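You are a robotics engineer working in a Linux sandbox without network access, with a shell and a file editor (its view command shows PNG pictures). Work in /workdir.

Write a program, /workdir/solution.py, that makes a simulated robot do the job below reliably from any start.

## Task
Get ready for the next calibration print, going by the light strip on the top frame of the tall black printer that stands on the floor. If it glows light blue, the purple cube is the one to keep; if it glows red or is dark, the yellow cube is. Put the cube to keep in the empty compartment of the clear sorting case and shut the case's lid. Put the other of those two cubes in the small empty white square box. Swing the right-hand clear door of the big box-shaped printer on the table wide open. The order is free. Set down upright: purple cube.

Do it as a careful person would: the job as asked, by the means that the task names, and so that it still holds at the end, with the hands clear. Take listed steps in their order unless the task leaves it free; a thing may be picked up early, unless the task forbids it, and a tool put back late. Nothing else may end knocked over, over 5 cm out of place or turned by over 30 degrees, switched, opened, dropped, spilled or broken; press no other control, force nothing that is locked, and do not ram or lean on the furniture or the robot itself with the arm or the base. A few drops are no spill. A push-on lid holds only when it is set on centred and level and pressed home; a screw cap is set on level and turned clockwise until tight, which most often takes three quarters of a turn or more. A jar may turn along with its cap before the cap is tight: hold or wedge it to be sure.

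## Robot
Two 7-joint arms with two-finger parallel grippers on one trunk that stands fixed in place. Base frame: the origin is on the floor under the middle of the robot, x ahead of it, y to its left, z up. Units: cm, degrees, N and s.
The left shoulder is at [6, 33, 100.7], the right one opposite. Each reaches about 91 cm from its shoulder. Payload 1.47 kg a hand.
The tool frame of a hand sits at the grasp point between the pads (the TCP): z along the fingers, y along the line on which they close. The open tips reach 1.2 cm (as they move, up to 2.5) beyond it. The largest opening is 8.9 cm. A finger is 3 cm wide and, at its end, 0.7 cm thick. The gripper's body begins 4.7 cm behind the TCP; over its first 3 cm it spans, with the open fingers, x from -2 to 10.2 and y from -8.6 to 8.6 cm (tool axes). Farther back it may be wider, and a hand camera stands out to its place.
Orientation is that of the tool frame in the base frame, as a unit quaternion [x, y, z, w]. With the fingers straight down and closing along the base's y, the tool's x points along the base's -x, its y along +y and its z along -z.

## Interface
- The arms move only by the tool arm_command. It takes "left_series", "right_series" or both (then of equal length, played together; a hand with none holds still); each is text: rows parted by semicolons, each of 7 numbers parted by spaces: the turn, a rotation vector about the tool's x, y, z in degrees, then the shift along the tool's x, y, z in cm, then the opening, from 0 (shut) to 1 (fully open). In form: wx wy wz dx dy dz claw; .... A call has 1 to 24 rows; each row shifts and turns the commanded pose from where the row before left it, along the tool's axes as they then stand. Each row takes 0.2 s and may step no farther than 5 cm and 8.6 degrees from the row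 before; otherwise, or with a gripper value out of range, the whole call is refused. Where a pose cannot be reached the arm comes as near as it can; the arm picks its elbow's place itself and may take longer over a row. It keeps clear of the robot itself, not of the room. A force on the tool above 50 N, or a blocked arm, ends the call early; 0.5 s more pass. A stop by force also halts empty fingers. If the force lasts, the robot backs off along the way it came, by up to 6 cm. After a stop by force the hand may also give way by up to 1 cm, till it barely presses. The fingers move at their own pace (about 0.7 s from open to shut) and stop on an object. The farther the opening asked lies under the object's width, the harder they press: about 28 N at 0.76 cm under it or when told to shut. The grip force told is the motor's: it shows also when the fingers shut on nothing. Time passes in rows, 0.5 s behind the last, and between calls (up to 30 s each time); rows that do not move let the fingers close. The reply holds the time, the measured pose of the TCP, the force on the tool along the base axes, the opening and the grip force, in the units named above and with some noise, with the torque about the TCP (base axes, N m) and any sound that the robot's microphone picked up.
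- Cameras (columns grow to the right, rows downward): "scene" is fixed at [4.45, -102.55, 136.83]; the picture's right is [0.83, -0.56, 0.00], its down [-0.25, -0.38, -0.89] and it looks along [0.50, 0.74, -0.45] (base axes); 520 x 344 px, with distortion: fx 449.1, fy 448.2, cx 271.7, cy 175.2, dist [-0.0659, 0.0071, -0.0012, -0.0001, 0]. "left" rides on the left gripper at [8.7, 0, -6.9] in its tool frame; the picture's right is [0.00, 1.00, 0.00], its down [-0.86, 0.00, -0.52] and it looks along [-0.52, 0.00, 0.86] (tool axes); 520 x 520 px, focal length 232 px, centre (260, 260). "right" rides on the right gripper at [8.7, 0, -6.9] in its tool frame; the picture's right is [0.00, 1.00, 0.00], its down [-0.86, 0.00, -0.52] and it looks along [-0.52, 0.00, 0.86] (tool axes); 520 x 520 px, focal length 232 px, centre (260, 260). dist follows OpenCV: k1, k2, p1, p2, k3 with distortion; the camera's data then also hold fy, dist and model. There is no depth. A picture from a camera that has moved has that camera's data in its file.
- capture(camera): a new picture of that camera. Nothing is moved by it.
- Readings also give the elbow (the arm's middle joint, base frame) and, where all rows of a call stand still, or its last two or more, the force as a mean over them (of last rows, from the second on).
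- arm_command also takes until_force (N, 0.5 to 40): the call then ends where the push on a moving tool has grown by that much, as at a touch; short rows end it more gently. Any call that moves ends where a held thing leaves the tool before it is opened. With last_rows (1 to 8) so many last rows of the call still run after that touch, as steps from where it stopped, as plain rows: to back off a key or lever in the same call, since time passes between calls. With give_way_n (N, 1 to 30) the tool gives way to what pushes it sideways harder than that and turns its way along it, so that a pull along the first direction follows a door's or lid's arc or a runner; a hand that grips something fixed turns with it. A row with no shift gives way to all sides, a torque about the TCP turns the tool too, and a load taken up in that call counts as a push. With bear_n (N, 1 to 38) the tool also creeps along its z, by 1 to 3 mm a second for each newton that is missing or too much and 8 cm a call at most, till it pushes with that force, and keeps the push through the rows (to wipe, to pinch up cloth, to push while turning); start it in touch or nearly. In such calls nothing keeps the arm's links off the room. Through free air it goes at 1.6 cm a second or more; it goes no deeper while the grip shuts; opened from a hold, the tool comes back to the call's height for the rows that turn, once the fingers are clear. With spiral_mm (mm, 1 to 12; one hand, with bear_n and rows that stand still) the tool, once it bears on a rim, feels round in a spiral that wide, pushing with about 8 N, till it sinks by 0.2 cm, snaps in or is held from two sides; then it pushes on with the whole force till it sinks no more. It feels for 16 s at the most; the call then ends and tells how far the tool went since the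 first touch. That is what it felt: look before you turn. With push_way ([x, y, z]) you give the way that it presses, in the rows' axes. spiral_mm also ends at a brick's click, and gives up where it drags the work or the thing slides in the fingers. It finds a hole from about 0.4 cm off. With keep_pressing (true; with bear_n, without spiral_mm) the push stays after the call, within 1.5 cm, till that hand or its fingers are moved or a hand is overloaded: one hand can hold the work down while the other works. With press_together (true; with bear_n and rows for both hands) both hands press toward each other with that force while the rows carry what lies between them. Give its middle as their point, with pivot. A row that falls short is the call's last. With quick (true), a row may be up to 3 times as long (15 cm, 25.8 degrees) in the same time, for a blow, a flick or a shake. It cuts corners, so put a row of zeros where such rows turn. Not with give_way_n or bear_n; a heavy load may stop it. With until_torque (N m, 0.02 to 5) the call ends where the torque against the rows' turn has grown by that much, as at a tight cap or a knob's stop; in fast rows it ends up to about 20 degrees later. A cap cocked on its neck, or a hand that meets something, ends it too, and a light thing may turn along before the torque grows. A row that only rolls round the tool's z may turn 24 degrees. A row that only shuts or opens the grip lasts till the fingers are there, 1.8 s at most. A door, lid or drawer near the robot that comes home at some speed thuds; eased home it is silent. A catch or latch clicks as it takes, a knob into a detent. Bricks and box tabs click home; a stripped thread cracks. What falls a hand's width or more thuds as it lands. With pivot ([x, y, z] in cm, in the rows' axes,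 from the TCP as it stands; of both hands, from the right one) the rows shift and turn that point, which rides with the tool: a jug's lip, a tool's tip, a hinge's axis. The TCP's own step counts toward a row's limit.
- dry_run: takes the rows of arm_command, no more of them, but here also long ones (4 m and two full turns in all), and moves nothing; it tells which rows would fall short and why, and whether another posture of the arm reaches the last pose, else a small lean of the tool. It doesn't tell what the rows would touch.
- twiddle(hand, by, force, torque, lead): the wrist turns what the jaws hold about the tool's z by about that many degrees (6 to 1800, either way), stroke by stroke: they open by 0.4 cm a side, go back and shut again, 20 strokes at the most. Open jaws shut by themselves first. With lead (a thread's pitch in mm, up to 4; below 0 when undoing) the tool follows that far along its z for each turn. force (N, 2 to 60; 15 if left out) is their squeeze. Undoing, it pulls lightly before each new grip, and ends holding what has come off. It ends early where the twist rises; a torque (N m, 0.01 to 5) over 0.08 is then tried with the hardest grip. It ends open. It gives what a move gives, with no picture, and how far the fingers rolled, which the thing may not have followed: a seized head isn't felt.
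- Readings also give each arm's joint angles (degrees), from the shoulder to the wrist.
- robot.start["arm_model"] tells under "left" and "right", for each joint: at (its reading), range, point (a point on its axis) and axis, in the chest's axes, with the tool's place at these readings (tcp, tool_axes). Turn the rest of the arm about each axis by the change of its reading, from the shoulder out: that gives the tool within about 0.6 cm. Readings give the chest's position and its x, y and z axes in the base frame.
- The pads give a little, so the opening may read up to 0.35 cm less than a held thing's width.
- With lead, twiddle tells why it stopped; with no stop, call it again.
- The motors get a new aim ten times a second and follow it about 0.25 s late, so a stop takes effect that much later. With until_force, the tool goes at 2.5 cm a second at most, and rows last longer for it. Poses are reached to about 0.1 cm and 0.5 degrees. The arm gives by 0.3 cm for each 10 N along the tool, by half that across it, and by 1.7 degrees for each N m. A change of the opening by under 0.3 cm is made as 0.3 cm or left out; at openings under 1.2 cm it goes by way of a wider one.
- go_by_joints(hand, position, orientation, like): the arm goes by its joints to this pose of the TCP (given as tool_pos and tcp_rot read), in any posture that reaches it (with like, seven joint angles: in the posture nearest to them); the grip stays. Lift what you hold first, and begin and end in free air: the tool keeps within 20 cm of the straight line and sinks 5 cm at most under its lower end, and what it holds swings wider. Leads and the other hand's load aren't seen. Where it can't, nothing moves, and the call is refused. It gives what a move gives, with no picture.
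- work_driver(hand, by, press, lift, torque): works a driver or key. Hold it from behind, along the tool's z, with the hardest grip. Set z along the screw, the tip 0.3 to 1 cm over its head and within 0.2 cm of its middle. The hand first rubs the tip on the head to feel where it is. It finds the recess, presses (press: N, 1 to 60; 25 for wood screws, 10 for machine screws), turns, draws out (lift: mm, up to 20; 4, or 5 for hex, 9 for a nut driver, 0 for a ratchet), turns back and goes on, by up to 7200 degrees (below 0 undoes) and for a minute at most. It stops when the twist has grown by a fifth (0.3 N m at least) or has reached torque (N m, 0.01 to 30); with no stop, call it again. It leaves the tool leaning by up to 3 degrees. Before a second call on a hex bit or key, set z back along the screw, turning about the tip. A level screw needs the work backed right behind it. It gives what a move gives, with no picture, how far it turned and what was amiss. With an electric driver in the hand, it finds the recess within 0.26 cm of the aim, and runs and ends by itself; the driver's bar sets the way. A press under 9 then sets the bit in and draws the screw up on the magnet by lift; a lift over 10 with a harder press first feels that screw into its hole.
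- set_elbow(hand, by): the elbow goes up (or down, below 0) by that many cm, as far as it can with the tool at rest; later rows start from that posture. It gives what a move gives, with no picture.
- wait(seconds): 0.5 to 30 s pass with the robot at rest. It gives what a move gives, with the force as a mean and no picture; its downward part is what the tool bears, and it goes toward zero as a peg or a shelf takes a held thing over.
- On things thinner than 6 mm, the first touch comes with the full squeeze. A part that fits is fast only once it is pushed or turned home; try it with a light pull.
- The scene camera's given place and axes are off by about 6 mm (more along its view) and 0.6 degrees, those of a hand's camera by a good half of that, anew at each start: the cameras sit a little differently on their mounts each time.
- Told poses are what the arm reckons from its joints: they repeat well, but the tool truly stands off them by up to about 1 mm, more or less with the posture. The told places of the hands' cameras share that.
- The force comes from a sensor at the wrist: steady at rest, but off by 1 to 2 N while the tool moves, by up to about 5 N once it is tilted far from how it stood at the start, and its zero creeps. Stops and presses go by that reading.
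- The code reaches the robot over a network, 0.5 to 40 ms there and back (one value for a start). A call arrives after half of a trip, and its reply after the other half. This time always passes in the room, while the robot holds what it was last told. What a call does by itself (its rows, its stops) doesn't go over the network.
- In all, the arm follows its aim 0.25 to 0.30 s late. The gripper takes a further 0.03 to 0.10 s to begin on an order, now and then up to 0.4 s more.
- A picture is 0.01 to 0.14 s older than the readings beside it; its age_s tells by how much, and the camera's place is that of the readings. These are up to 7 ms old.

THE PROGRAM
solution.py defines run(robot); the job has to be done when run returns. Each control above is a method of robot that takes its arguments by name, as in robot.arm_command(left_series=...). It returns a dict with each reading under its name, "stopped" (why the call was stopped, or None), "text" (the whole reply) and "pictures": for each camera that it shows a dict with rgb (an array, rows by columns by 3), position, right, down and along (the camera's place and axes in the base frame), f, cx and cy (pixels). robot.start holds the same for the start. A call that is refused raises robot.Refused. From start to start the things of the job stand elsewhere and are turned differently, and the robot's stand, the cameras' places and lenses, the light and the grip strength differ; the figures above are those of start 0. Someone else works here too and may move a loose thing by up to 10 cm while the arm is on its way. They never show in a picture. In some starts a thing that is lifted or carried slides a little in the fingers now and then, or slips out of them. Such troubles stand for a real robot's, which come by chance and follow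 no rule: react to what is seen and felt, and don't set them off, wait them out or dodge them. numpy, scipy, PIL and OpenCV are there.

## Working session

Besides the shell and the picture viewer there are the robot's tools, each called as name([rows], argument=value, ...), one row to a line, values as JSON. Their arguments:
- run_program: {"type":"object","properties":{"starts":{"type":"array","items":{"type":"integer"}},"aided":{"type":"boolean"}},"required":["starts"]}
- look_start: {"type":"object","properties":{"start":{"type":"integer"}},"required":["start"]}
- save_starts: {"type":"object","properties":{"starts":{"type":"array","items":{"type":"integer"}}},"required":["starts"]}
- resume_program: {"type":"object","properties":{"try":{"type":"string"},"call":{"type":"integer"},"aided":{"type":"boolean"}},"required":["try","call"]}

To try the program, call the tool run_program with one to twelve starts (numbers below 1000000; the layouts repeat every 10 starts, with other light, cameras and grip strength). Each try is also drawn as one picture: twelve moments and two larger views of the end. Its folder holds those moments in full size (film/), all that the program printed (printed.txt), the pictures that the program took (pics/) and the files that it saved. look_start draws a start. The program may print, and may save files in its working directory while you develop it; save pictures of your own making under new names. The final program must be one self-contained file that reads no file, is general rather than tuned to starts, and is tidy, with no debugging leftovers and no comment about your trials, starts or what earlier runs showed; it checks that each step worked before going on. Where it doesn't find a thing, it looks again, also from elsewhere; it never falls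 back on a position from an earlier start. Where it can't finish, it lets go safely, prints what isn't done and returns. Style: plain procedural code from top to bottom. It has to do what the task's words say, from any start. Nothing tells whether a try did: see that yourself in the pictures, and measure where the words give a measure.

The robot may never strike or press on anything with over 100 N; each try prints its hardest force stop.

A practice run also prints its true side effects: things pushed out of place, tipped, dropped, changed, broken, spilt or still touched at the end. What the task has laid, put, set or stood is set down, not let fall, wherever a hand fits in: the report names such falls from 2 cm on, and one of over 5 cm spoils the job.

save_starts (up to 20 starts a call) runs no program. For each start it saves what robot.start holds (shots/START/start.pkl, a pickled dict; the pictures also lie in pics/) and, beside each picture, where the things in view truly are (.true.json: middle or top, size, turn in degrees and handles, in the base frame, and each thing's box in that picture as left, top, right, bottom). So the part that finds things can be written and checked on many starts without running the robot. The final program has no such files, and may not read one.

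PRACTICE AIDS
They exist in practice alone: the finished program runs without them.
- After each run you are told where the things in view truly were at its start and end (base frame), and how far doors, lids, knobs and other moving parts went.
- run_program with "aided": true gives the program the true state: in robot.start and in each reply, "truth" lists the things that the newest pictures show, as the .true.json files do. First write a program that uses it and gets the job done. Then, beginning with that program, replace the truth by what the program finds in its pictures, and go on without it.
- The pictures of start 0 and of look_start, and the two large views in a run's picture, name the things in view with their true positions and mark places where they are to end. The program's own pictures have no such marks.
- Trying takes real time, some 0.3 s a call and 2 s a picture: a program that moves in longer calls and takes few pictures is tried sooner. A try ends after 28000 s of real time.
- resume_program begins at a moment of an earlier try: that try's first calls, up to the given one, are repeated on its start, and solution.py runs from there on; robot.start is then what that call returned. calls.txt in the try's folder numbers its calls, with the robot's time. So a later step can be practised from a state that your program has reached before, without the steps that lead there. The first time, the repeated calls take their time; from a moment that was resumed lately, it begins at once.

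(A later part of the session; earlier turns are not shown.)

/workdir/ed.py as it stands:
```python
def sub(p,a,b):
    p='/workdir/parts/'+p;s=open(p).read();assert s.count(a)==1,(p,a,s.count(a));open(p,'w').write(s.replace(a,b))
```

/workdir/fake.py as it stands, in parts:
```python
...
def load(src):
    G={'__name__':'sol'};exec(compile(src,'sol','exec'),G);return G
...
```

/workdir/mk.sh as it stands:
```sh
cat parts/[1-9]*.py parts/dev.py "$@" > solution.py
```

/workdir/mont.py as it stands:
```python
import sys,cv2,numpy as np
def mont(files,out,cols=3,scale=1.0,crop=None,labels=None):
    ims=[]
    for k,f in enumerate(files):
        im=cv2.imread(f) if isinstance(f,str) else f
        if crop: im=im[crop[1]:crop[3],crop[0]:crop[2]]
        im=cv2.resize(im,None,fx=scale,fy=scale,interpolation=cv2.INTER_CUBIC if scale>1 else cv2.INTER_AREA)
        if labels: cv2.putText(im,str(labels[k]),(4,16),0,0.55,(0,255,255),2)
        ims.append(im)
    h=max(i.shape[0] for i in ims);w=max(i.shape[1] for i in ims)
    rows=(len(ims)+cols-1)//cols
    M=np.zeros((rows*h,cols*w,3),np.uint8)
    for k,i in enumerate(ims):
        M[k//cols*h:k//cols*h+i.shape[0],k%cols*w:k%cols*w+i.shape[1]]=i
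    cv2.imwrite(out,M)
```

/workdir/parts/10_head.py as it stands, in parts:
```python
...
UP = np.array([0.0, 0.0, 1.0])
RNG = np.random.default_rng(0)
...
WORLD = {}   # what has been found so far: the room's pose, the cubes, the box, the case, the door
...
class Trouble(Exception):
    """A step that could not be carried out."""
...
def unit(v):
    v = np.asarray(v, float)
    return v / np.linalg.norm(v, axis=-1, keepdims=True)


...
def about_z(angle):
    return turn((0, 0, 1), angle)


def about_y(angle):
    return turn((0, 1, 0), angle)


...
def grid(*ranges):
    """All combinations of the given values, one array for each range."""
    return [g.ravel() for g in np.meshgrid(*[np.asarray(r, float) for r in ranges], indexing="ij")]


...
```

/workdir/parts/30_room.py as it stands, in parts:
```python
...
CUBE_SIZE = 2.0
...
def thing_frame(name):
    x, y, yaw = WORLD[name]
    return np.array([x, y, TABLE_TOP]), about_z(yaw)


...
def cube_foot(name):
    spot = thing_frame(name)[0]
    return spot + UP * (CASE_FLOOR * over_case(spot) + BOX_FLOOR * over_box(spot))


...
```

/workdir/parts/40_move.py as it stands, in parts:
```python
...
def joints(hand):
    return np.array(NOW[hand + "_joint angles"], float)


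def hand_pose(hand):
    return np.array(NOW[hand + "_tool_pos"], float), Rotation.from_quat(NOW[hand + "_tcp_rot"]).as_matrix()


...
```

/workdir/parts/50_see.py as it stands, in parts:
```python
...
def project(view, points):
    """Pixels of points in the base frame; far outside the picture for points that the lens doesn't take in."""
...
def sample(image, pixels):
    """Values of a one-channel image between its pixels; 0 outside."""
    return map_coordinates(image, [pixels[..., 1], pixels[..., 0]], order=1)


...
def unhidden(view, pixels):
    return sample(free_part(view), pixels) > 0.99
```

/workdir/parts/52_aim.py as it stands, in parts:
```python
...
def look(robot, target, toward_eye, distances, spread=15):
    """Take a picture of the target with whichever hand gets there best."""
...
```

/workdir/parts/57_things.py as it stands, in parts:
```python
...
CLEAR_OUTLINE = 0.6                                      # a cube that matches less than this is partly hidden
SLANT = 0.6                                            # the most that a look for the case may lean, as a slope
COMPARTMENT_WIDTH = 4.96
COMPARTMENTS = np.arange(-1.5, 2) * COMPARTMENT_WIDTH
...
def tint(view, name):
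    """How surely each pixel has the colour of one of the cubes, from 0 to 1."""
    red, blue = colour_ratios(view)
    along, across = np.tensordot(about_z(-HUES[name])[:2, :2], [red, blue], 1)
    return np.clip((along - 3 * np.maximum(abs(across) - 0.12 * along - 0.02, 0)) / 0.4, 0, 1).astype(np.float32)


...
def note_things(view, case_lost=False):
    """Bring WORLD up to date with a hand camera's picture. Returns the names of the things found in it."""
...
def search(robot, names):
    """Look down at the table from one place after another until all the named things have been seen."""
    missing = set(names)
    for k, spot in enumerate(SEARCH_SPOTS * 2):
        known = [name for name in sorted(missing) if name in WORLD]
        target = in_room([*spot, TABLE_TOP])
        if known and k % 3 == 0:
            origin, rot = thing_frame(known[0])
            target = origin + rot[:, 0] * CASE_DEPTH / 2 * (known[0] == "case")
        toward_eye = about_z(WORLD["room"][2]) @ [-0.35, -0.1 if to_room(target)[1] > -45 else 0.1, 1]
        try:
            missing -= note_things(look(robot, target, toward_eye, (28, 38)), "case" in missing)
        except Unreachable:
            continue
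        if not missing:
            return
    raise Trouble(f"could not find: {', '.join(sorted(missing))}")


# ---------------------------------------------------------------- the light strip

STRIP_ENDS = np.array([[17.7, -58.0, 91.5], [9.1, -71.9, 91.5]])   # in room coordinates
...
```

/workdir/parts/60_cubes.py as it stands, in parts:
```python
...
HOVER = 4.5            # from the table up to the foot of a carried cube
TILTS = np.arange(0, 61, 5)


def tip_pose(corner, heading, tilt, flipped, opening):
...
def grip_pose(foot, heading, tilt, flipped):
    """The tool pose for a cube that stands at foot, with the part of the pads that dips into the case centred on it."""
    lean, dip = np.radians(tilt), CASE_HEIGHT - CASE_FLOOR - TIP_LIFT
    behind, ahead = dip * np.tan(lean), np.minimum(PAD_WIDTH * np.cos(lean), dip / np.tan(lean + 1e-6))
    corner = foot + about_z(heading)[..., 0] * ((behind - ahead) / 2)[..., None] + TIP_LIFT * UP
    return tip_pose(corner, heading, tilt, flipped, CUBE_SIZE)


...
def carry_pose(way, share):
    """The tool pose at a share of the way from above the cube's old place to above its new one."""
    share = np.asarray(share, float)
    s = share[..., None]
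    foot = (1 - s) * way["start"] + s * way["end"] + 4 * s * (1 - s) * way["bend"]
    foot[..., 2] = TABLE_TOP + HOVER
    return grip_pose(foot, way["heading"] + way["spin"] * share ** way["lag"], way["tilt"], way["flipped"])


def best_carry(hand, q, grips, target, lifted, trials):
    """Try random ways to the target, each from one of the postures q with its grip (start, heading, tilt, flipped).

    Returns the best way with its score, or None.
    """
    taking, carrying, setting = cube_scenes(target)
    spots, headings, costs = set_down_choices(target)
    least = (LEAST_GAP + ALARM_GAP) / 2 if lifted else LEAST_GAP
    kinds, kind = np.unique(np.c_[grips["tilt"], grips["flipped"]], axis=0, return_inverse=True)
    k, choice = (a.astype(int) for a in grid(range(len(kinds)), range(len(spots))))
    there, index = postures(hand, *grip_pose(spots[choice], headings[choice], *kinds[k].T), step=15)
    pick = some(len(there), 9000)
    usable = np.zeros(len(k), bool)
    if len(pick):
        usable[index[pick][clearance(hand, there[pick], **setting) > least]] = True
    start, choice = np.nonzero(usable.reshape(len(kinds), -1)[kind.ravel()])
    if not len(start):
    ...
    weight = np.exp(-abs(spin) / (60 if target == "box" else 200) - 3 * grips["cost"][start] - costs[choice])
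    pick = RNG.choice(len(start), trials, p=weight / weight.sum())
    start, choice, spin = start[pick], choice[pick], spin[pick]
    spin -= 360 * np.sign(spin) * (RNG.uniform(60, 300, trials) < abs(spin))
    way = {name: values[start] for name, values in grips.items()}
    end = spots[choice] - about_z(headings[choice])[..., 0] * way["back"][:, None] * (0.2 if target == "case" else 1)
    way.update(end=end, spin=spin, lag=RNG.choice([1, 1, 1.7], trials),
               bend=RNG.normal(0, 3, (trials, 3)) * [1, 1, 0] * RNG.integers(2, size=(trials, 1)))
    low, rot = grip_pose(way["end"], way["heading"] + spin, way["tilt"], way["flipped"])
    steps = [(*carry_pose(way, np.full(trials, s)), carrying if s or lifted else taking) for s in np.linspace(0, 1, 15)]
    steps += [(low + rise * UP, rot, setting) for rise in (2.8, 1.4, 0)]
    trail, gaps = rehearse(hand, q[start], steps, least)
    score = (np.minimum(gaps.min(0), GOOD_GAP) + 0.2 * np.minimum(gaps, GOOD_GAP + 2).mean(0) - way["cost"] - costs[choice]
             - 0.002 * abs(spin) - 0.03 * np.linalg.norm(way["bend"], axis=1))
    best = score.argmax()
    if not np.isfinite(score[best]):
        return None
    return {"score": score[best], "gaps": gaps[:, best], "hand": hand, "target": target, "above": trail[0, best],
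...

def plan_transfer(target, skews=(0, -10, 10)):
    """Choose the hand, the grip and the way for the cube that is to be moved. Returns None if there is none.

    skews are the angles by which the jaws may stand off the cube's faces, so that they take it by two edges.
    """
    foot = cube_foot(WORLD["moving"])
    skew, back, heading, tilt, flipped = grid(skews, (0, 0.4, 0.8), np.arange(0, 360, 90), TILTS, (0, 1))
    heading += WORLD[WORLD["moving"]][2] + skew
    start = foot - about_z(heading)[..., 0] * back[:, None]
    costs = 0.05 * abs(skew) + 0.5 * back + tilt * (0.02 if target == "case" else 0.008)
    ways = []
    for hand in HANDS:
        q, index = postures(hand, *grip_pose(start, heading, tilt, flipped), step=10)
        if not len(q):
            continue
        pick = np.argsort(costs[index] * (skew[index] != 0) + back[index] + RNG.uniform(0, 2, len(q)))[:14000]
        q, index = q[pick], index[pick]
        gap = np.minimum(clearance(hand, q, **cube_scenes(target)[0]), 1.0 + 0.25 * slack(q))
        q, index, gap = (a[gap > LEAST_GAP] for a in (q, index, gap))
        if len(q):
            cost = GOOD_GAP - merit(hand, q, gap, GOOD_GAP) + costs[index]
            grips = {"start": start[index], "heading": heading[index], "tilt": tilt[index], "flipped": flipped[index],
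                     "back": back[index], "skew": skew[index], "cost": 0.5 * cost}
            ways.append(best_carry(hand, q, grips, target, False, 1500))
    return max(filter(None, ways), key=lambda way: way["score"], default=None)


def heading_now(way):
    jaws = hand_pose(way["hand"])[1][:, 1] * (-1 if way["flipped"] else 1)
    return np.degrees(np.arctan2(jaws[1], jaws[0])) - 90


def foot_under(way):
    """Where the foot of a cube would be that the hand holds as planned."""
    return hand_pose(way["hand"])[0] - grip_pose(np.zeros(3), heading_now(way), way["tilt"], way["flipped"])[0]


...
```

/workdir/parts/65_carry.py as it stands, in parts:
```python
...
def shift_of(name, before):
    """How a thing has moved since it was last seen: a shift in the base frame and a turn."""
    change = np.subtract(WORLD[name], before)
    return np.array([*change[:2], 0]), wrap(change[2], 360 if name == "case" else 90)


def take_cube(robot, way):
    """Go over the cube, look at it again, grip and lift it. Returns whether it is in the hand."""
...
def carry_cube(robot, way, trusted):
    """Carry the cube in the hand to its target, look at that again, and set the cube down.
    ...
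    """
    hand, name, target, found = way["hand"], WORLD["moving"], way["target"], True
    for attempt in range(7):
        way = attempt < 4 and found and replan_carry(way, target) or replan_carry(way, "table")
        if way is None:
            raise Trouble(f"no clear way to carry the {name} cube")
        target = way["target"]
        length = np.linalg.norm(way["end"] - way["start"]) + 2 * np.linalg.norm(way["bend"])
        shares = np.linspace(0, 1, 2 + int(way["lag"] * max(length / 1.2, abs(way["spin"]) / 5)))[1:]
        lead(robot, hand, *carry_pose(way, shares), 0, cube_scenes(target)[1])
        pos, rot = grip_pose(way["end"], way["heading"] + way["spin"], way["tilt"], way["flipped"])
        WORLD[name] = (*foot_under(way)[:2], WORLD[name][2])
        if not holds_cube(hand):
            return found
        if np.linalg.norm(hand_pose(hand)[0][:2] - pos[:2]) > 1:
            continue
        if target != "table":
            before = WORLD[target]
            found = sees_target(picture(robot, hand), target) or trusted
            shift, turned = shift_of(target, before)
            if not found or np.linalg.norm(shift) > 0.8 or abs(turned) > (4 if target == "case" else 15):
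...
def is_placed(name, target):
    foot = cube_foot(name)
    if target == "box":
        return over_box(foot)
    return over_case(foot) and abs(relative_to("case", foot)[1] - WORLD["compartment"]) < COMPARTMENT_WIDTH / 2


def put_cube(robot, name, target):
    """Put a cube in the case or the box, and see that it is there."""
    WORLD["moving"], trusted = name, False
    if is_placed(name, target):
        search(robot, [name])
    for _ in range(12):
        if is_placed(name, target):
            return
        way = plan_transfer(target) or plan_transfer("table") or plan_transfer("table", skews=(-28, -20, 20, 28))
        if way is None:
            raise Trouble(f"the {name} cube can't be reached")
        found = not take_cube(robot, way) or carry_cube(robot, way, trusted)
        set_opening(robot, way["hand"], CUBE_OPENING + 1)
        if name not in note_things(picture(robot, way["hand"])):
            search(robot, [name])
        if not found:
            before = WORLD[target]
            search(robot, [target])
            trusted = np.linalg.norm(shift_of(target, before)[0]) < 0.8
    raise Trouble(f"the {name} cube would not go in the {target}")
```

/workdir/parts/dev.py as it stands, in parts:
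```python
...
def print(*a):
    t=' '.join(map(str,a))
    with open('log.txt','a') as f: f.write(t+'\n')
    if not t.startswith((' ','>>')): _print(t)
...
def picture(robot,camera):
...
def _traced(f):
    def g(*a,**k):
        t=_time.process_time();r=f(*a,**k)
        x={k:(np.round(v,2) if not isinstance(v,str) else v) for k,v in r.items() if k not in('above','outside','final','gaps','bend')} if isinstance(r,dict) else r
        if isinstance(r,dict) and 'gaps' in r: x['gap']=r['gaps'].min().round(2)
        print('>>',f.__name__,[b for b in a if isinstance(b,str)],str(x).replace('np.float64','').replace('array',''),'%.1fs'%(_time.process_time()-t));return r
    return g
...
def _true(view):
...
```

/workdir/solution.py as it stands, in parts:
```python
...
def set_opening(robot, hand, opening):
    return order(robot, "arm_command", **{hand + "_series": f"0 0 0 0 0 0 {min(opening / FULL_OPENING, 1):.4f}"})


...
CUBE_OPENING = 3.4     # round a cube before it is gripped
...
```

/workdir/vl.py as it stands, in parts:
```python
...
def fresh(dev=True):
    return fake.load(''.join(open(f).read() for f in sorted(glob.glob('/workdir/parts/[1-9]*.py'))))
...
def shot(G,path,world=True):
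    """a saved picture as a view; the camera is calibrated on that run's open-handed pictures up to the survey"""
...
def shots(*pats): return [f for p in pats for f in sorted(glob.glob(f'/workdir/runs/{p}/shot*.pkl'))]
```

View /workdir/v/purp.png

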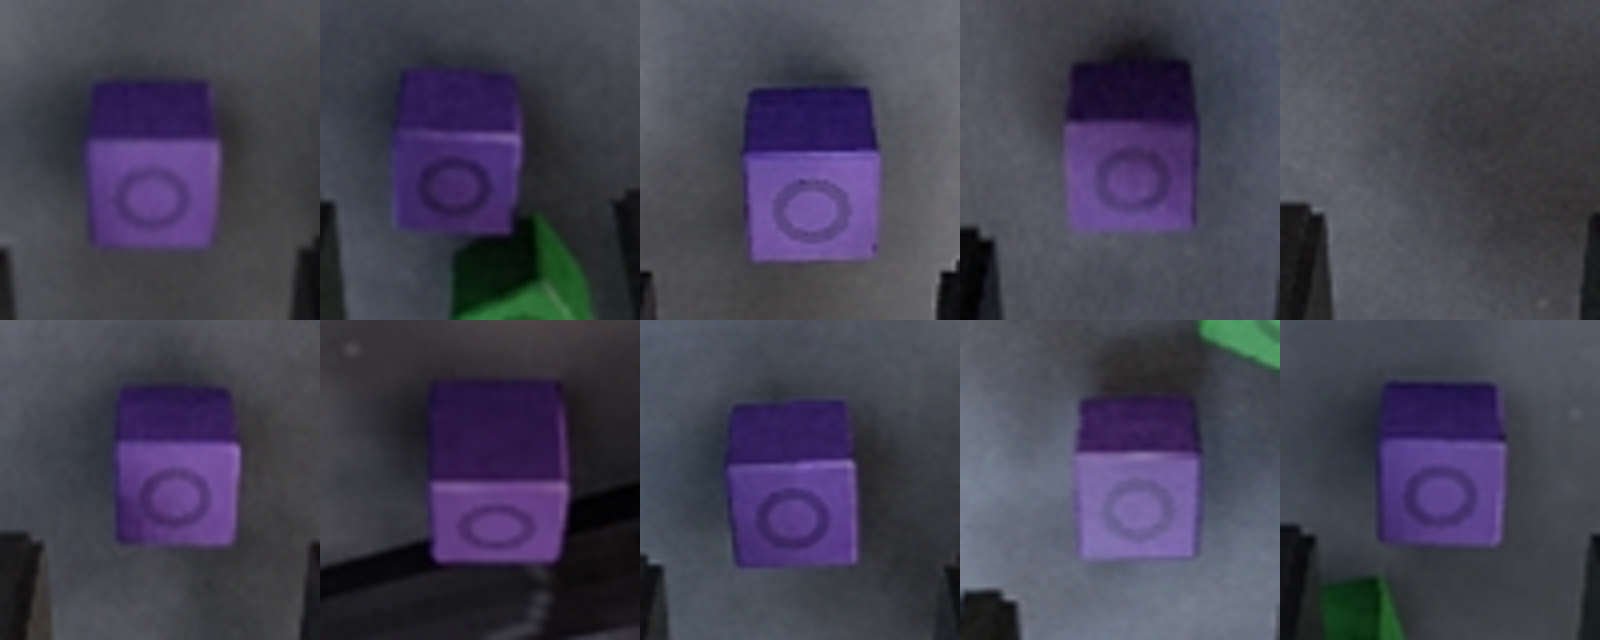

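```bash
cd /workdir; cat vl.py; cat ed.py; cat fake.py | head -80; ls runs | wc -l; ls runs/*/shot*.pkl | wc -l; cat t51.py | head -50
```

```text
import fake,glob,time,sys,json,pickle,os,numpy as np,cv2
from mont import mont
import tl
np.set_printoptions(precision=2,suppress=True,linewidth=170)
def fresh(dev=True):
    return fake.load(''.join(open(f).read() for f in sorted(glob.glob('/workdir/parts/[1-9]*.py'))))
def start_views(G,i):
    s=tl.st(i);G['NOW'].update(s);G['MOUNTS'].clear();G['WORLD'].clear()
    return {c:G['as_view'](p,c) for c,p in s['pictures'].items()}
def start_truth(i,c): return json.load(open(glob.glob(f'/workdir/shots/{i}/pics/*{c}.true.json')[0]))['things']
def show(v,g=0.6,s=1,box=None,polys=(),pts=()):
    im=(255*(v['rgb'][:,:,::-1]/255.)**g).astype(np.uint8);x0=y0=0
    if box: x0,y0,x1,y1=map(int,box);x0=max(x0,0);y0=max(y0,0);im=im[y0:y1,x0:x1]
    im=cv2.resize(np.ascontiguousarray(im),None,fx=s,fy=s,interpolation=cv2.INTER_CUBIC)
    T=lambda p:np.int32(np.clip(((np.asarray(p)-(x0,y0)+.5)*s-.5),-2e4,2e4)*16)
    for p in polys:
        if np.abs(p).max()<3000: cv2.polylines(im,[T(p)],False,(0,0,255),1,cv2.LINE_AA,4)
    for p in pts: cv2.circle(im,tuple(T(p)),40,(255,0,255),1,cv2.LINE_AA,4)
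    return im
_CAL={}
def shot(G,path,world=True):
    """a saved picture as a view; the camera is calibrated on that run's open-handed pictures up to the survey"""
    run=os.path.dirname(path)
    if run not in _CAL:
        G['MOUNTS'].clear()
        for f in sorted(glob.glob(run+'/shot*.pkl'))[:5]:
            d=pickle.load(open(f,'rb'));G['NOW'].update(d['now']);G['as_view'](d['shot'],d['camera'])
        _CAL[run]={k:m['error'] for k,m in G['MOUNTS'].items()}
    d=pickle.load(open(path,'rb'));G['NOW'].update(d['now']);G['WORLD'].clear()
    if world: G['WORLD'].update(d['world'])
    G['MOUNTS'].clear();G['MOUNTS'].update({k:{'error':o,'gradients':[0]*9} for k,o in {**_CAL[run],**d.get('errors',{})}.items()})
    v=G['as_view'](d['shot'],d['camera'])
    v['truth']=d['truth'];v['who']=d['who'][0] if d['who'][0]!='look' else d['who'][1];v['path']=path
    return v
def things(G,v,green=None):
    """truth in a saved view by my names; cubes told apart by size and colour"""
    out={}
    for t in v['truth'] or []:
        n=t['name']
        if n=='test cube':
            if t['size'][2]>2.05: n='purple'
            else:
                i=int(v['path'].split('start')[1].split('/')[0]);R,T=tl.room_T(i);X=(np.array(t['centre'])-T)@R;g=GREEN[i%10]
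                n='green' if np.hypot(X[0]-g[0],X[1]-g[1])<1.3 else 'yellow'
            out[n]=np.array([*t['centre'][:2],t['yaw'],t['centre'][2]])
        if n=='mould box': out['box']=np.array([*t['centre'][:2],t['yaw'],0])
        if n=='sorting case lid': out['case']=np.array([*t['pivot'][:2],np.degrees(np.arctan2(t['axis'][1],t['axis'][0]))+90,0])
    return out
GREEN={}
def _greens():
    if os.path.exists('/workdir/greens.pkl'): GREEN.update(pickle.load(open('/workdir/greens.pkl','rb')));return
    for f in sorted(glob.glob('/workdir/runs/01[23]*/shot0[2345].pkl')):
        i=int(f.split('start')[1].split('/')[0]);d=pickle.load(open(f,'rb'));R,T=tl.room_T(i)
        c=[t for t in d['truth'] or [] if t['name']=='test cube']
        if len(c)==3 and i%10 not in GREEN: GREEN[i%10]=((np.array(c[2]['centre'])-T)@R)[:2]
    pickle.dump(GREEN,open('/workdir/greens.pkl','wb'))
_greens()
def shots(*pats): return [f for p in pats for f in sorted(glob.glob(f'/workdir/runs/{p}/shot*.pkl'))]
def sub(p,a,b):
    p='/workdir/parts/'+p;s=open(p).read();assert s.count(a)==1,(p,a,s.count(a));open(p,'w').write(s.replace(a,b))
"""kinematic stand-in for the robot, for trying planners offline"""
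import pickle,json,glob,numpy as np
from scipy.spatial.transform import Rotation
def load(src):
    G={'__name__':'sol'};exec(compile(src,'sol','exec'),G);return G
class Fake:
    class Refused(Exception):pass
    def __init__(s,G,i):
        s.G=G;s.start=pickle.load(open(f'/workdir/shots/{i}/start.pkl','rb'))
        T=[]
        for f in glob.glob(f'/workdir/shots/{i}/pics/*scene.true.json'):T+=json.load(open(f))['things']
        s.start['truth']=T;s.S=dict(s.start);s.S['text']='';G['NOW'].update(s.start)
    def put(s,h,q):
        p,R=s.G['tool_pose'](h,q)
        s.S.update({h+'_joint angles':list(q),h+'_tool_pos':list(map(float,p[0].round(2))),h+'_tcp_rot':Rotation.from_matrix(R[0]).as_quat().tolist(),'stopped':None,'time':s.S['time']+1})
        return dict(s.S)
    def go_by_joints(s,hand,position,orientation,like): return s.put(hand,np.array(like))
    def arm_command(s,**a):
        h='left' if 'left_series' in a else 'right';q=np.array(s.S[h+'_joint angles'])
        p,R=s.G['tool_pose'](h,q);p,R=p[0],R[0]
        for row in a[h+'_series'].split(';'):
            v=np.array(row.split(),float);p=p+R@v[3:6];R=R@Rotation.from_rotvec(v[:3],degrees=True).as_matrix()
            q,m=s.G['follow'](h,q,p[None],R[None]);q=q[0]
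        s.S[h+'_opening']=v[6]*8.9
        return s.put(h,q)
    def capture(s,camera): return {'pictures':{camera:s.start['pictures'][camera]}}
    def wait(s,**a): return dict(s.S)
if __name__=='__main__':
    import sys
    for i in sys.argv[1:]:
        G=load(open('/workdir/solution.py').read());G['run'](Fake(G,int(i)))
48
466
from vl import *
G=fresh();globals().update({k:G[k] for k in G if not k.startswith('__')})
E={}
for f in shots(*sys.argv[1:]):
    v=shot(G,f)
    if v['who'] not in('carry_cube','put_cube','take_cube','search') or 'case' not in WORLD: continue
    T=things(G,v);WORLD.setdefault('compartment',COMPARTMENTS[2]);WORLD.setdefault('moving',None);old=dict(WORLD)
    for n in note_things(v):
        if n in T and WORLD[n]!=old.get(n):
            e=np.hypot(*np.subtract(WORLD[n],T[n][:3])[:2]);E.setdefault(n,[]).append(e)
            if e>0.55: print(f[14:-4],v['who'],n,round(e,2))
for n,e in E.items(): print(n,len(e),np.percentile(e,[50,90,100]))
```

```bash
cd /workdir; cp -r parts parts_v1; cat > t53.py <<'E'
from vl import *
G=fresh()
exec('''
def ring_score(view, normal):
    across = thing_frame("purple")[1][:, 0] if normal[2] else UP
    middle = cube_foot("purple") + (UP + normal) * CUBE_SIZE / 2
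    sight = view["eye"] - middle
    offsets = np.linspace(-0.3, 0.3, 13)
    a, b, radius, angle = grid(offsets, offsets, 0.5 + np.array([-0.22, 0, 0.22]), np.radians(np.arange(0, 360, 15)))
    points = middle + np.c_[a + radius * np.cos(angle), b + radius * np.sin(angle)] @ [across, np.cross(normal, across)]
    pixels = project(view, points).reshape(-1, 3, 24, 2)
    inner, ring, outer = np.moveaxis(sample(cv2.GaussianBlur(view["brightness"],(0,0),0.5), pixels), 1, 0)
    return (np.percentile((inner+outer)/2 - ring, 25, axis=1).max(),np.percentile(np.minimum(inner,outer) - ring, 30, axis=1).max(),
       unit(sight)@normal, np.linalg.norm(sight), unhidden(view,pixels).mean(), sample(tint(view,"purple"),pixels[len(pixels)//2]).mean())
''',G)
globals().update({k:G[k] for k in G if not k.startswith('__')})
R=[]
for f in shots('01[3-9]*','02*'):
    v=shot(G,f)
    if v['who'] not in('put_cube','take_cube','search') or 'case' not in WORLD: continue
    WORLD.setdefault('compartment',COMPARTMENTS[2]);WORLD.setdefault('moving',None)
    if 'purple' not in note_things(v):
        if WORLD['moving']=='purple': print('unseen',f[14:],v['who'])
        continue
    rot=thing_frame('purple')[1]
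    for k,n in enumerate([UP,rot[:,0],-rot[:,0],rot[:,1],-rot[:,1]]):
        s=ring_score(v,n)
        if s[2]>0.2: R.append((k>0,*s,f[14:],v['who'],WORLD['moving']))
pickle.dump(R,open('rings.pkl','wb'))
E
python t53.py; cat > t54.py <<'E'
import pickle,numpy as np
R=pickle.load(open('rings.pkl','rb'))
for side in (0,1):
    print('side' if side else 'top')
    for lo,hi in((0,1.6),(1.6,2),(2,3),(3,4),(4,5),(5,7),(7,9),(9,30)):
        r=[x for x in R if x[0]==side and lo<=232/x[4]*x[3]/1<hi*1 and x[5]>.95] 
        if r: print(lo,hi,len(r),np.percentile([x[1] for x in r],[0,10,50,90,100]).round(3),np.percentile([x[2] for x in r],[0,10,50,90,100]).round(3))
print([ (round(x[1],3),round(x[2],3),round(x[3],2),round(x[4]),round(x[5],2),round(x[6],2)) for x in R if not x[0] and x[-1]=='purple' and x[-2]=='put_cube'])
E
python t54.py | sed 's/np.float[0-9]*//g'
```

```text
unseen 013_start23/shot06.pkl take_cube
unseen 013_start23/shot07.pkl put_cube
top
2 3 1 [0.048 0.048 0.048 0.048 0.048] [0.035 0.035 0.035 0.035 0.035]
3 4 1 [0.108 0.108 0.108 0.108 0.108] [0.104 0.104 0.104 0.104 0.104]
4 5 3 [0.203 0.205 0.211 0.231 0.236] [0.192 0.194 0.204 0.225 0.231]
5 7 6 [0.153 0.16  0.21  0.237 0.24 ] [0.138 0.151 0.203 0.232 0.236]
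7 9 6 [0.053 0.081 0.161 0.202 0.203] [0.041 0.075 0.158 0.194 0.195]
9 30 95 [0.063 0.098 0.198 0.236 0.265] [0.06  0.094 0.182 0.225 0.265]
side
2 3 6 [0.008 0.008 0.015 0.018 0.021] [-0.027 -0.019 -0.009 -0.005 -0.004]
3 4 12 [-0.001  0.002  0.012  0.021  0.022] [-0.024 -0.018 -0.012 -0.002 -0.001]
4 5 13 [-0.     0.001  0.007  0.015  0.026] [-0.024 -0.015 -0.009 -0.007 -0.004]
5 7 18 [0.002 0.005 0.01  0.021 0.028] [-0.017 -0.015 -0.011 -0.001  0.003]
7 9 53 [-0.005  0.002  0.006  0.016  0.026] [-0.024 -0.019 -0.008  0.     0.014]
9 30 26 [-0.008 -0.003  0.006  0.014  0.024] [-0.039 -0.024 -0.013 -0.004  0.001]
[((0.239), (0.233), (0.79), 15, (1.0), (1.0)), ((0.216), (0.205), (0.78), 16, (1.0), (1.0)), ((0.206), (0.2), (0.83), 15, (1.0), (1.0)), ((0.152), (0.141), (0.68), 15, (1.0), (1.0)), ((0.223), (0.202), (0.81), 14, (1.0), (1.0)), ((0.213), (0.191), (0.79), 15, (1.0), (1.0)), ((0.199), (0.18), (0.81), 14, (1.0), (1.0)), ((0.206), (0.184), (0.79), 14, (1.0), (1.0)), ((0.198), (0.182), (0.71), 14, (1.0), (1.0)), ((0.22), (0.205), (0.79), 16, (1.0), (1.0)), ((0.198), (0.18), (0.8), 15, (1.0), (1.0)), ((0.203), (0.194), (0.8), 14, (1.0), (1.0)), ((0.132), (0.135), (0.95), 17, (1.0), (0.99)), ((0.217), (0.195), (0.84), 15, (1.0), (1.0)), ((0.166), (0.149), (0.58), 15, (1.0), (1.0)), ((0.234), (0.223), (0.82), 15, (1.0), (1.0)), ((0.185), (0.163), (0.82), 15, (1.0), (1.0)), ((0.134), (0.124), (0.83), 16, (1.0), (1.0)), ((0.155), (0.145), (0.82), 15, (1.0), (1.0)), ((0.21), (0.198), (0.8), 15, (1.0), (1.0)), ((0.224), (0.211), (0.8), 15, (1.0), (1.0)), ((0.053), (0.041), (0.57), 15, (1.0), (0.25)), ((0.216), (0.201), (0.82), 15, (1.0), (1.0)), ((0.213), (0.197), (0.81), 15, (1.0), (1.0)), ((0.23), (0.219), (0.81), 15, (1.0), (1.0)), ((0.205), (0.184), (0.82), 15, (1.0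), (1.0)), ((0.184), (0.155), (0.81), 14, (1.0), (1.0)), ((0.209), (0.19), (0.79), 15, (1.0), (1.0)), ((0.235), (0.233), (0.81), 14, (1.0), (1.0)), ((0.18), (0.161), (0.81), 14, (1.0), (1.0)), ((0.109), (0.116), (0.77), 16, (1.0), (0.83)), ((0.196), (0.188), (0.82), 15, (1.0), (1.0)), ((0.203), (0.195), (0.54), 14, (1.0), (1.0)), ((0.221), (0.198), (0.81), 15, (1.0), (1.0)), ((0.173), (0.159), (0.83), 15, (1.0), (1.0)), ((0.236), (0.21), (0.83), 15, (1.0), (1.0)), ((0.213), (0.204), (0.82), 15, (1.0), (1.0))]
```

```bash
cd /workdir; cat > e1.py <<'E'
from ed import sub
sub('57_things.py','''# ---------------------------------------------------------------- the light strip
''','''# ---------------------------------------------------------------- which way up the purple cube is

RING_RADIUS = 0.5   # of the dark ring that marks the purple cube's top


def ring_shows(view, face):
    """Whether the purple cube has its ring on the face that looks along the z of this frame; None if that is unseen."""
    middle = cube_foot("purple") + (UP + face[:, 2]) * CUBE_SIZE / 2
    offsets, radii = np.linspace(-0.3, 0.3, 13), RING_RADIUS + np.array([-0.22, 0, 0.22])
    x, y, radius, angle = grid(offsets, offsets, radii, np.radians(np.arange(0, 360, 15)))
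    points = middle + np.c_[x + radius * np.cos(angle), y + radius * np.sin(angle)] @ face.T[:2]
    pixels, sight = project(view, points).reshape(len(offsets) ** 2, 3, -1, 2), view["eye"] - middle
    if unit(sight) @ face[:, 2] < 0.3 + np.linalg.norm(sight) / 150 or unhidden(view, pixels).mean() < 0.95:
        return None
    inner, ring, outer = np.moveaxis(sample(cv2.GaussianBlur(view["brightness"], (0, 0), 0.5), pixels), 1, 0)
    return bool(np.percentile(np.minimum(inner, outer) - ring, 30, axis=1).max() > 0.025)


def side_to_raise(robot, view):
    """The direction of the side that has to come on top for the purple cube to get upright; None if it stands upright.

    Faces that the given picture doesn't show are looked at from close by.
    """
    faces = [np.eye(3), *(about_z(WORLD["purple"][2] + np.arange(0, 360, 90)) @ about_y(90))]
    shown = [view and ring_shows(view, face) for face in faces]
    for k in [0, *range(5)]:
        if True in shown or (k and shown[k] is False):
            continue
        try:
            view = look(robot, cube_foot("purple") + UP, faces[k][:, 2] + UP, (14, 24))
        except Unreachable:
            continue
        if "purple" in note_things(view):
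            shown = [ring_shows(view, face) or known if known is False else ring_shows(view, face)
                     for face, known in zip(faces, shown)]
    if shown[0] is not False and True not in shown[1:]:
        return None
    return faces[shown.index(True) if True in shown else shown.index(None) if None in shown else RNG.integers(1, 5)][:, 2]


# ---------------------------------------------------------------- the light strip
''')
E
echo
```

```text
(no output)
```

```bash
cd /workdir; cat > e1.py <<'E'
from ed import sub
sub('57_things.py','''# ---------------------------------------------------------------- the light strip
''','''# ---------------------------------------------------------------- which way up the purple cube is

RING_RADIUS = 0.5   # of the dark ring that marks the purple cube's top
UNSEEN, PLAIN, RINGED = range(3)


def face_marking(view, face):
    """What a picture shows of the purple cube's face that looks along the z of the given axes."""
    middle = cube_foot("purple") + (UP + face[:, 2]) * CUBE_SIZE / 2
    offsets, radii = np.linspace(-0.3, 0.3, 13), RING_RADIUS + np.array([-0.22, 0, 0.22])
    x, y, radius, angle = grid(offsets, offsets, radii, np.radians(np.arange(0, 360, 15)))
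    points = middle + np.c_[x + radius * np.cos(angle), y + radius * np.sin(angle)] @ face.T[:2]
    pixels, sight = project(view, points).reshape(len(offsets) ** 2, len(radii), -1, 2), view["eye"] - middle
    if unit(sight) @ face[:, 2] < 0.3 + np.linalg.norm(sight) / 150 or unhidden(view, pixels).mean() < 0.95:
        return UNSEEN
    inner, ring, outer = np.moveaxis(sample(cv2.GaussianBlur(view["brightness"], (0, 0), 0.5), pixels), 1, 0)
    return RINGED if np.percentile(np.minimum(inner, outer) - ring, 30, axis=1).max() > 0.025 else PLAIN


def side_to_raise(robot, view):
    """The direction of the side to roll on top if the purple cube has tumbled, or None if it stands upright.

    While the ring isn't found, the top and the sides that the picture doesn't show are looked at from close by.
    """
    faces = [np.eye(3), *(about_z(WORLD["purple"][2] + np.arange(0, 360, 90)) @ about_y(90))]
    markings = np.array([face_marking(view, face) for face in faces])
    for k, face in enumerate(faces):
        if RINGED not in markings and (k == 0 or markings[k] == UNSEEN):
            try:
                view = look(robot, cube_foot("purple") + UP, face[:, 2] + UP, (14, 24))
            except Unreachable:
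                continue
            if "purple" in note_things(view):
                markings = np.maximum(markings, [face_marking(view, face) for face in faces])
    top, sides = markings[0], markings[1:]
    if top == RINGED or (top == UNSEEN and RINGED not in sides):
        return None
    likeliest = np.flatnonzero(sides == (RINGED if RINGED in sides else sides.min()))
    return faces[1 + RNG.choice(likeliest)][:, 2]


# ---------------------------------------------------------------- the light strip
''')
sub('57_things.py','''    """Look down at the table from one place after another until all the named things have been seen."""''',
'''    """Look down at the table from one place after another until the named things are seen. Returns the last picture."""''')
sub('57_things.py','''            missing -= note_things(look(robot, target, toward_eye, (28, 38)), "case" in missing)
        except Unreachable:
            continue
        if not missing:
            return
''','''            view = look(robot, target, toward_eye, (28, 38))
        except Unreachable:
            continue
        missing -= note_things(view, "case" in missing)
        if not missing:
            return view
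''')
sub('57_things.py','SLANT = 0.6                                            #','SLANT = 0.6                                              #')
sub('60_cubes.py','''TILTS = np.arange(0, 61, 5)
''','''TILTS = np.arange(0, 61, 5)
ROLL = 60              # a cube that is turned this far and set on its edge settles on the next face
''')
sub('60_cubes.py','''    lean, dip = np.radians(tilt), CASE''','''    backward = np.less(tilt, 0)
    heading, tilt, flipped = heading + 180 * backward, abs(tilt), flipped + backward
    lean, dip = np.radians(tilt), CASE''')
sub('60_cubes.py','''    return grip_pose(foot, way["heading"] + way["spin"] * share ** way["lag"], way["tilt"], way["flipped"])
''','''    tilt = (1 - share) * way["tilt"] + share * way["end tilt"]
    return grip_pose(foot, way["heading"] + way["spin"] * share ** way["lag"], tilt, way["flipped"])


def set_down_pose(way):
    return grip_pose(way["end"], way["heading"] + way["spin"], way["end tilt"], way["flipped"])
''')
sub('60_cubes.py','''each from one of the postures q with its grip (start, heading, tilt, flipped).''','''each from one of the postures q with the grip that belongs to it.''')
sub('60_cubes.py','np.c_[grips["tilt"], grips["flipped"]]','np.c_[grips["end tilt"], grips["flipped"]]')
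sub('60_cubes.py','''    low, rot = grip_pose(way["end"], way["heading"] + spin, way["tilt"], way["flipped"])
''','''    low, rot = set_down_pose(way)
''')
sub('60_cubes.py','''def plan_transfer(target, skews=(0, -10, 10)):''','''def plan_transfer(target, skews=(0, -10, 10), raised=None):''')
sub('60_cubes.py','''so that they take it by two edges.
''','''so that they take it by two edges.
    raised is the direction of a side that is to be rolled on top on the way.
''')
sub('60_cubes.py','''    start = foot - about_z(heading)[..., 0] * back[:, None]
''','''    ahead = about_z(heading)[..., 0]
    start, end_tilt = foot - ahead * back[:, None], tilt if raised is None else tilt + ROLL * np.round(ahead @ raised)
    suited = (end_tilt <= TILTS[-1]) & ((end_tilt != tilt) | (raised is None))
''')
sub('60_cubes.py','''heading, tilt, flipped), step=10)
        if not len(q):''','''heading, tilt, flipped), step=10)
        q, index = q[suited[index]], index[suited[index]]
        if not len(q):''')
sub('60_cubes.py','''            grips = {"start": start[index], "heading": heading[index], "tilt": tilt[index], "flipped": flipped[index],
                     "back": back[index], "skew": skew[index], "cost": 0.5 * cost}
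''','''            grips = {"start": start[index], "heading": heading[index], "tilt": tilt[index], "end tilt": end_tilt[index],
                     "flipped": flipped[index], "back": back[index], "cost": 0.5 * cost}
''')
s=open('parts/60_cubes.py').read();i=s.index('def heading_now')
open('parts/60_cubes.py','w').write(s[:i]+'''def grip_now(way):
    """The heading and the tilt that the hand has by now, and where the foot of a cube in it would be."""
    pos, rot = hand_pose(way["hand"])
    jaws = rot[:, 1] * (-1 if way["flipped"] else 1)
    heading = np.degrees(np.arctan2(jaws[1], jaws[0])) - 90
    tilt = np.degrees(np.arctan2(rot[:, 2] @ about_z(heading)[:, 0], -rot[2, 2]))
    return {"heading": heading, "tilt": tilt, "start": pos - grip_pose(np.zeros(3), heading, tilt, way["flipped"])[0]}


def replan_carry(way, target):
    """A way to the target for the cube in the hand, from where the hand is now."""
    grip = {**grip_now(way), "cost": 0.0, **{name: way[name] for name in ("end tilt", "flipped", "back")}}
    grips = {name: np.array([value]) for name, value in grip.items()}
    return best_carry(way["hand"], joints(way["hand"])[None], grips, target, True, 1000)
''')
sub('65_carry.py','''        shares = np.linspace(0, 1, 2 + int(way["lag"] * max(length / 1.2, abs(way["spin"]) / 5)))[1:]
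''','''        angle = abs(way["spin"]) + abs(way["end tilt"] - way["tilt"])
        shares = np.linspace(0, 1, 2 + int(way["lag"] * max(length / 1.2, angle / 5)))[1:]
''')
sub('65_carry.py','''        pos, rot = grip_pose(way["end"], way["heading"] + way["spin"], way["tilt"], way["flipped"])
        WORLD[name] = (*foot_under(way)[:2], WORLD[name][2])
''','''        pos, rot = set_down_pose(way)
        WORLD[name] = (*grip_now(way)["start"][:2], WORLD[name][2])
''')
s=open('parts/65_carry.py').read();i=s.index('def put_cube')
open('parts/65_carry.py','w').write(s[:i]+'''def put_cube(robot, name, target):
    """Put a cube in the case or the box, and see that it is there; the purple one upright."""
    WORLD["moving"], trusted = name, False
    view = search(robot, [name]) if is_placed(name, target) else None
    for _ in range(14):
        raised = side_to_raise(robot, view) if view and name == "purple" else None
        if raised is None and is_placed(name, target):
            return
        way = plan_transfer(target) if raised is None else plan_transfer("table", [0], raised)
        way = way or plan_transfer("table") or plan_transfer("table", skews=(-28, -20, 20, 28))
        if way is None:
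            raise Trouble(f"the {name} cube can't be reached")
        if take_cube(robot, way) and not carry_cube(robot, way, trusted):
            ...
''')
E
echo
```

```text
(no output)
```

```bash
cd /workdir; python - <<'E'
s=open('e1.py').read()
i=s.index("        if take_cube(robot, way) and not")
s=s[:i]+'''        found = not take_cube(robot, way) or carry_cube(robot, way, trusted)
        set_opening(robot, way["hand"], CUBE_OPENING + 1)
        view = picture(robot, way["hand"])
        if name not in note_things(view):
            view = search(robot, [name])
        if not found:
            before = WORLD[target]
            search(robot, [target])
            trusted = np.linalg.norm(shift_of(target, before)[0]) < 0.8
    raise Trouble(f"the {name} cube would not go in the {target}")
\'\'\')
'''
open('e1.py','w').write(s)
E
python e1.py; tail -32 parts/65_carry.py
cat >> parts/dev.py <<'E'
for _n in ('side_to_raise',): globals()[_n]=_traced(globals()[_n])
E
cat > x6.py <<'E'
# practice: tip the purple cube over first, once or twice, then let the program deal with it
_put=put_cube
_TIPPED=[]
def put_cube(robot,name,target):
    if name=='purple' and not _TIPPED:
        _TIPPED.append(1)
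        WORLD['moving']=name
        rng=np.random.default_rng(int(abs(WORLD['room'][0])*1e4))
        want=rng.choice([1,1,2]);done=0
        for _ in range(6):
            if done==want: break
            ways=[plan_transfer('table',[0],about_z(WORLD['purple'][2]+a)[:,0]) for a in rng.permutation([0,90,180,270])[:2]]
            way=next((w for w in ways if w),None) or plan_transfer('table')
            if take_cube(robot,way):
                carry_cube(robot,way,False);done+=way['end tilt']!=way['tilt']
            set_opening(robot, way["hand"], CUBE_OPENING + 1)
            v=picture(robot,way['hand'])
            if name not in note_things(v): search(robot,[name])
            print('TIP',done,'of',want,_true(v).get('purple'))
    return _put(robot,name,target)
E
sh mk.sh x6.py; python -c "
import fake
G=fake.load(open('solution.py').read());print('ok')"
```

```text
    raise Trouble(f"found no place to set the {name} cube down")


def is_placed(name, target):
    foot = cube_foot(name)
    if target == "box":
        return over_box(foot)
    return over_case(foot) and abs(relative_to("case", foot)[1] - WORLD["compartment"]) < COMPARTMENT_WIDTH / 2


def put_cube(robot, name, target):
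    """Put a cube in the case or the box, and see that it is there; the purple one upright."""
    WORLD["moving"], trusted = name, False
    view = search(robot, [name]) if is_placed(name, target) else None
    for _ in range(14):
        raised = side_to_raise(robot, view) if view and name == "purple" else None
        if raised is None and is_placed(name, target):
            return
        way = plan_transfer(target) if raised is None else plan_transfer("table", [0], raised)
        way = way or plan_transfer("table") or plan_transfer("table", skews=(-28, -20, 20, 28))
        if way is None:
            raise Trouble(f"the {name} cube can't be reached")
        found = not take_cube(robot, way) or carry_cube(robot, way, trusted)
        set_opening(robot, way["hand"], CUBE_OPENING + 1)
        view = picture(robot, way["hand"])
        if name not in note_things(view):
            view = search(robot, [name])
        if not found:
            before = WORLD[target]
            search(robot, [target])
            trusted = np.linalg.norm(shift_of(target, before)[0]) < 0.8
    raise Trouble(f"the {name} cube would not go in the {target}")
ok
```

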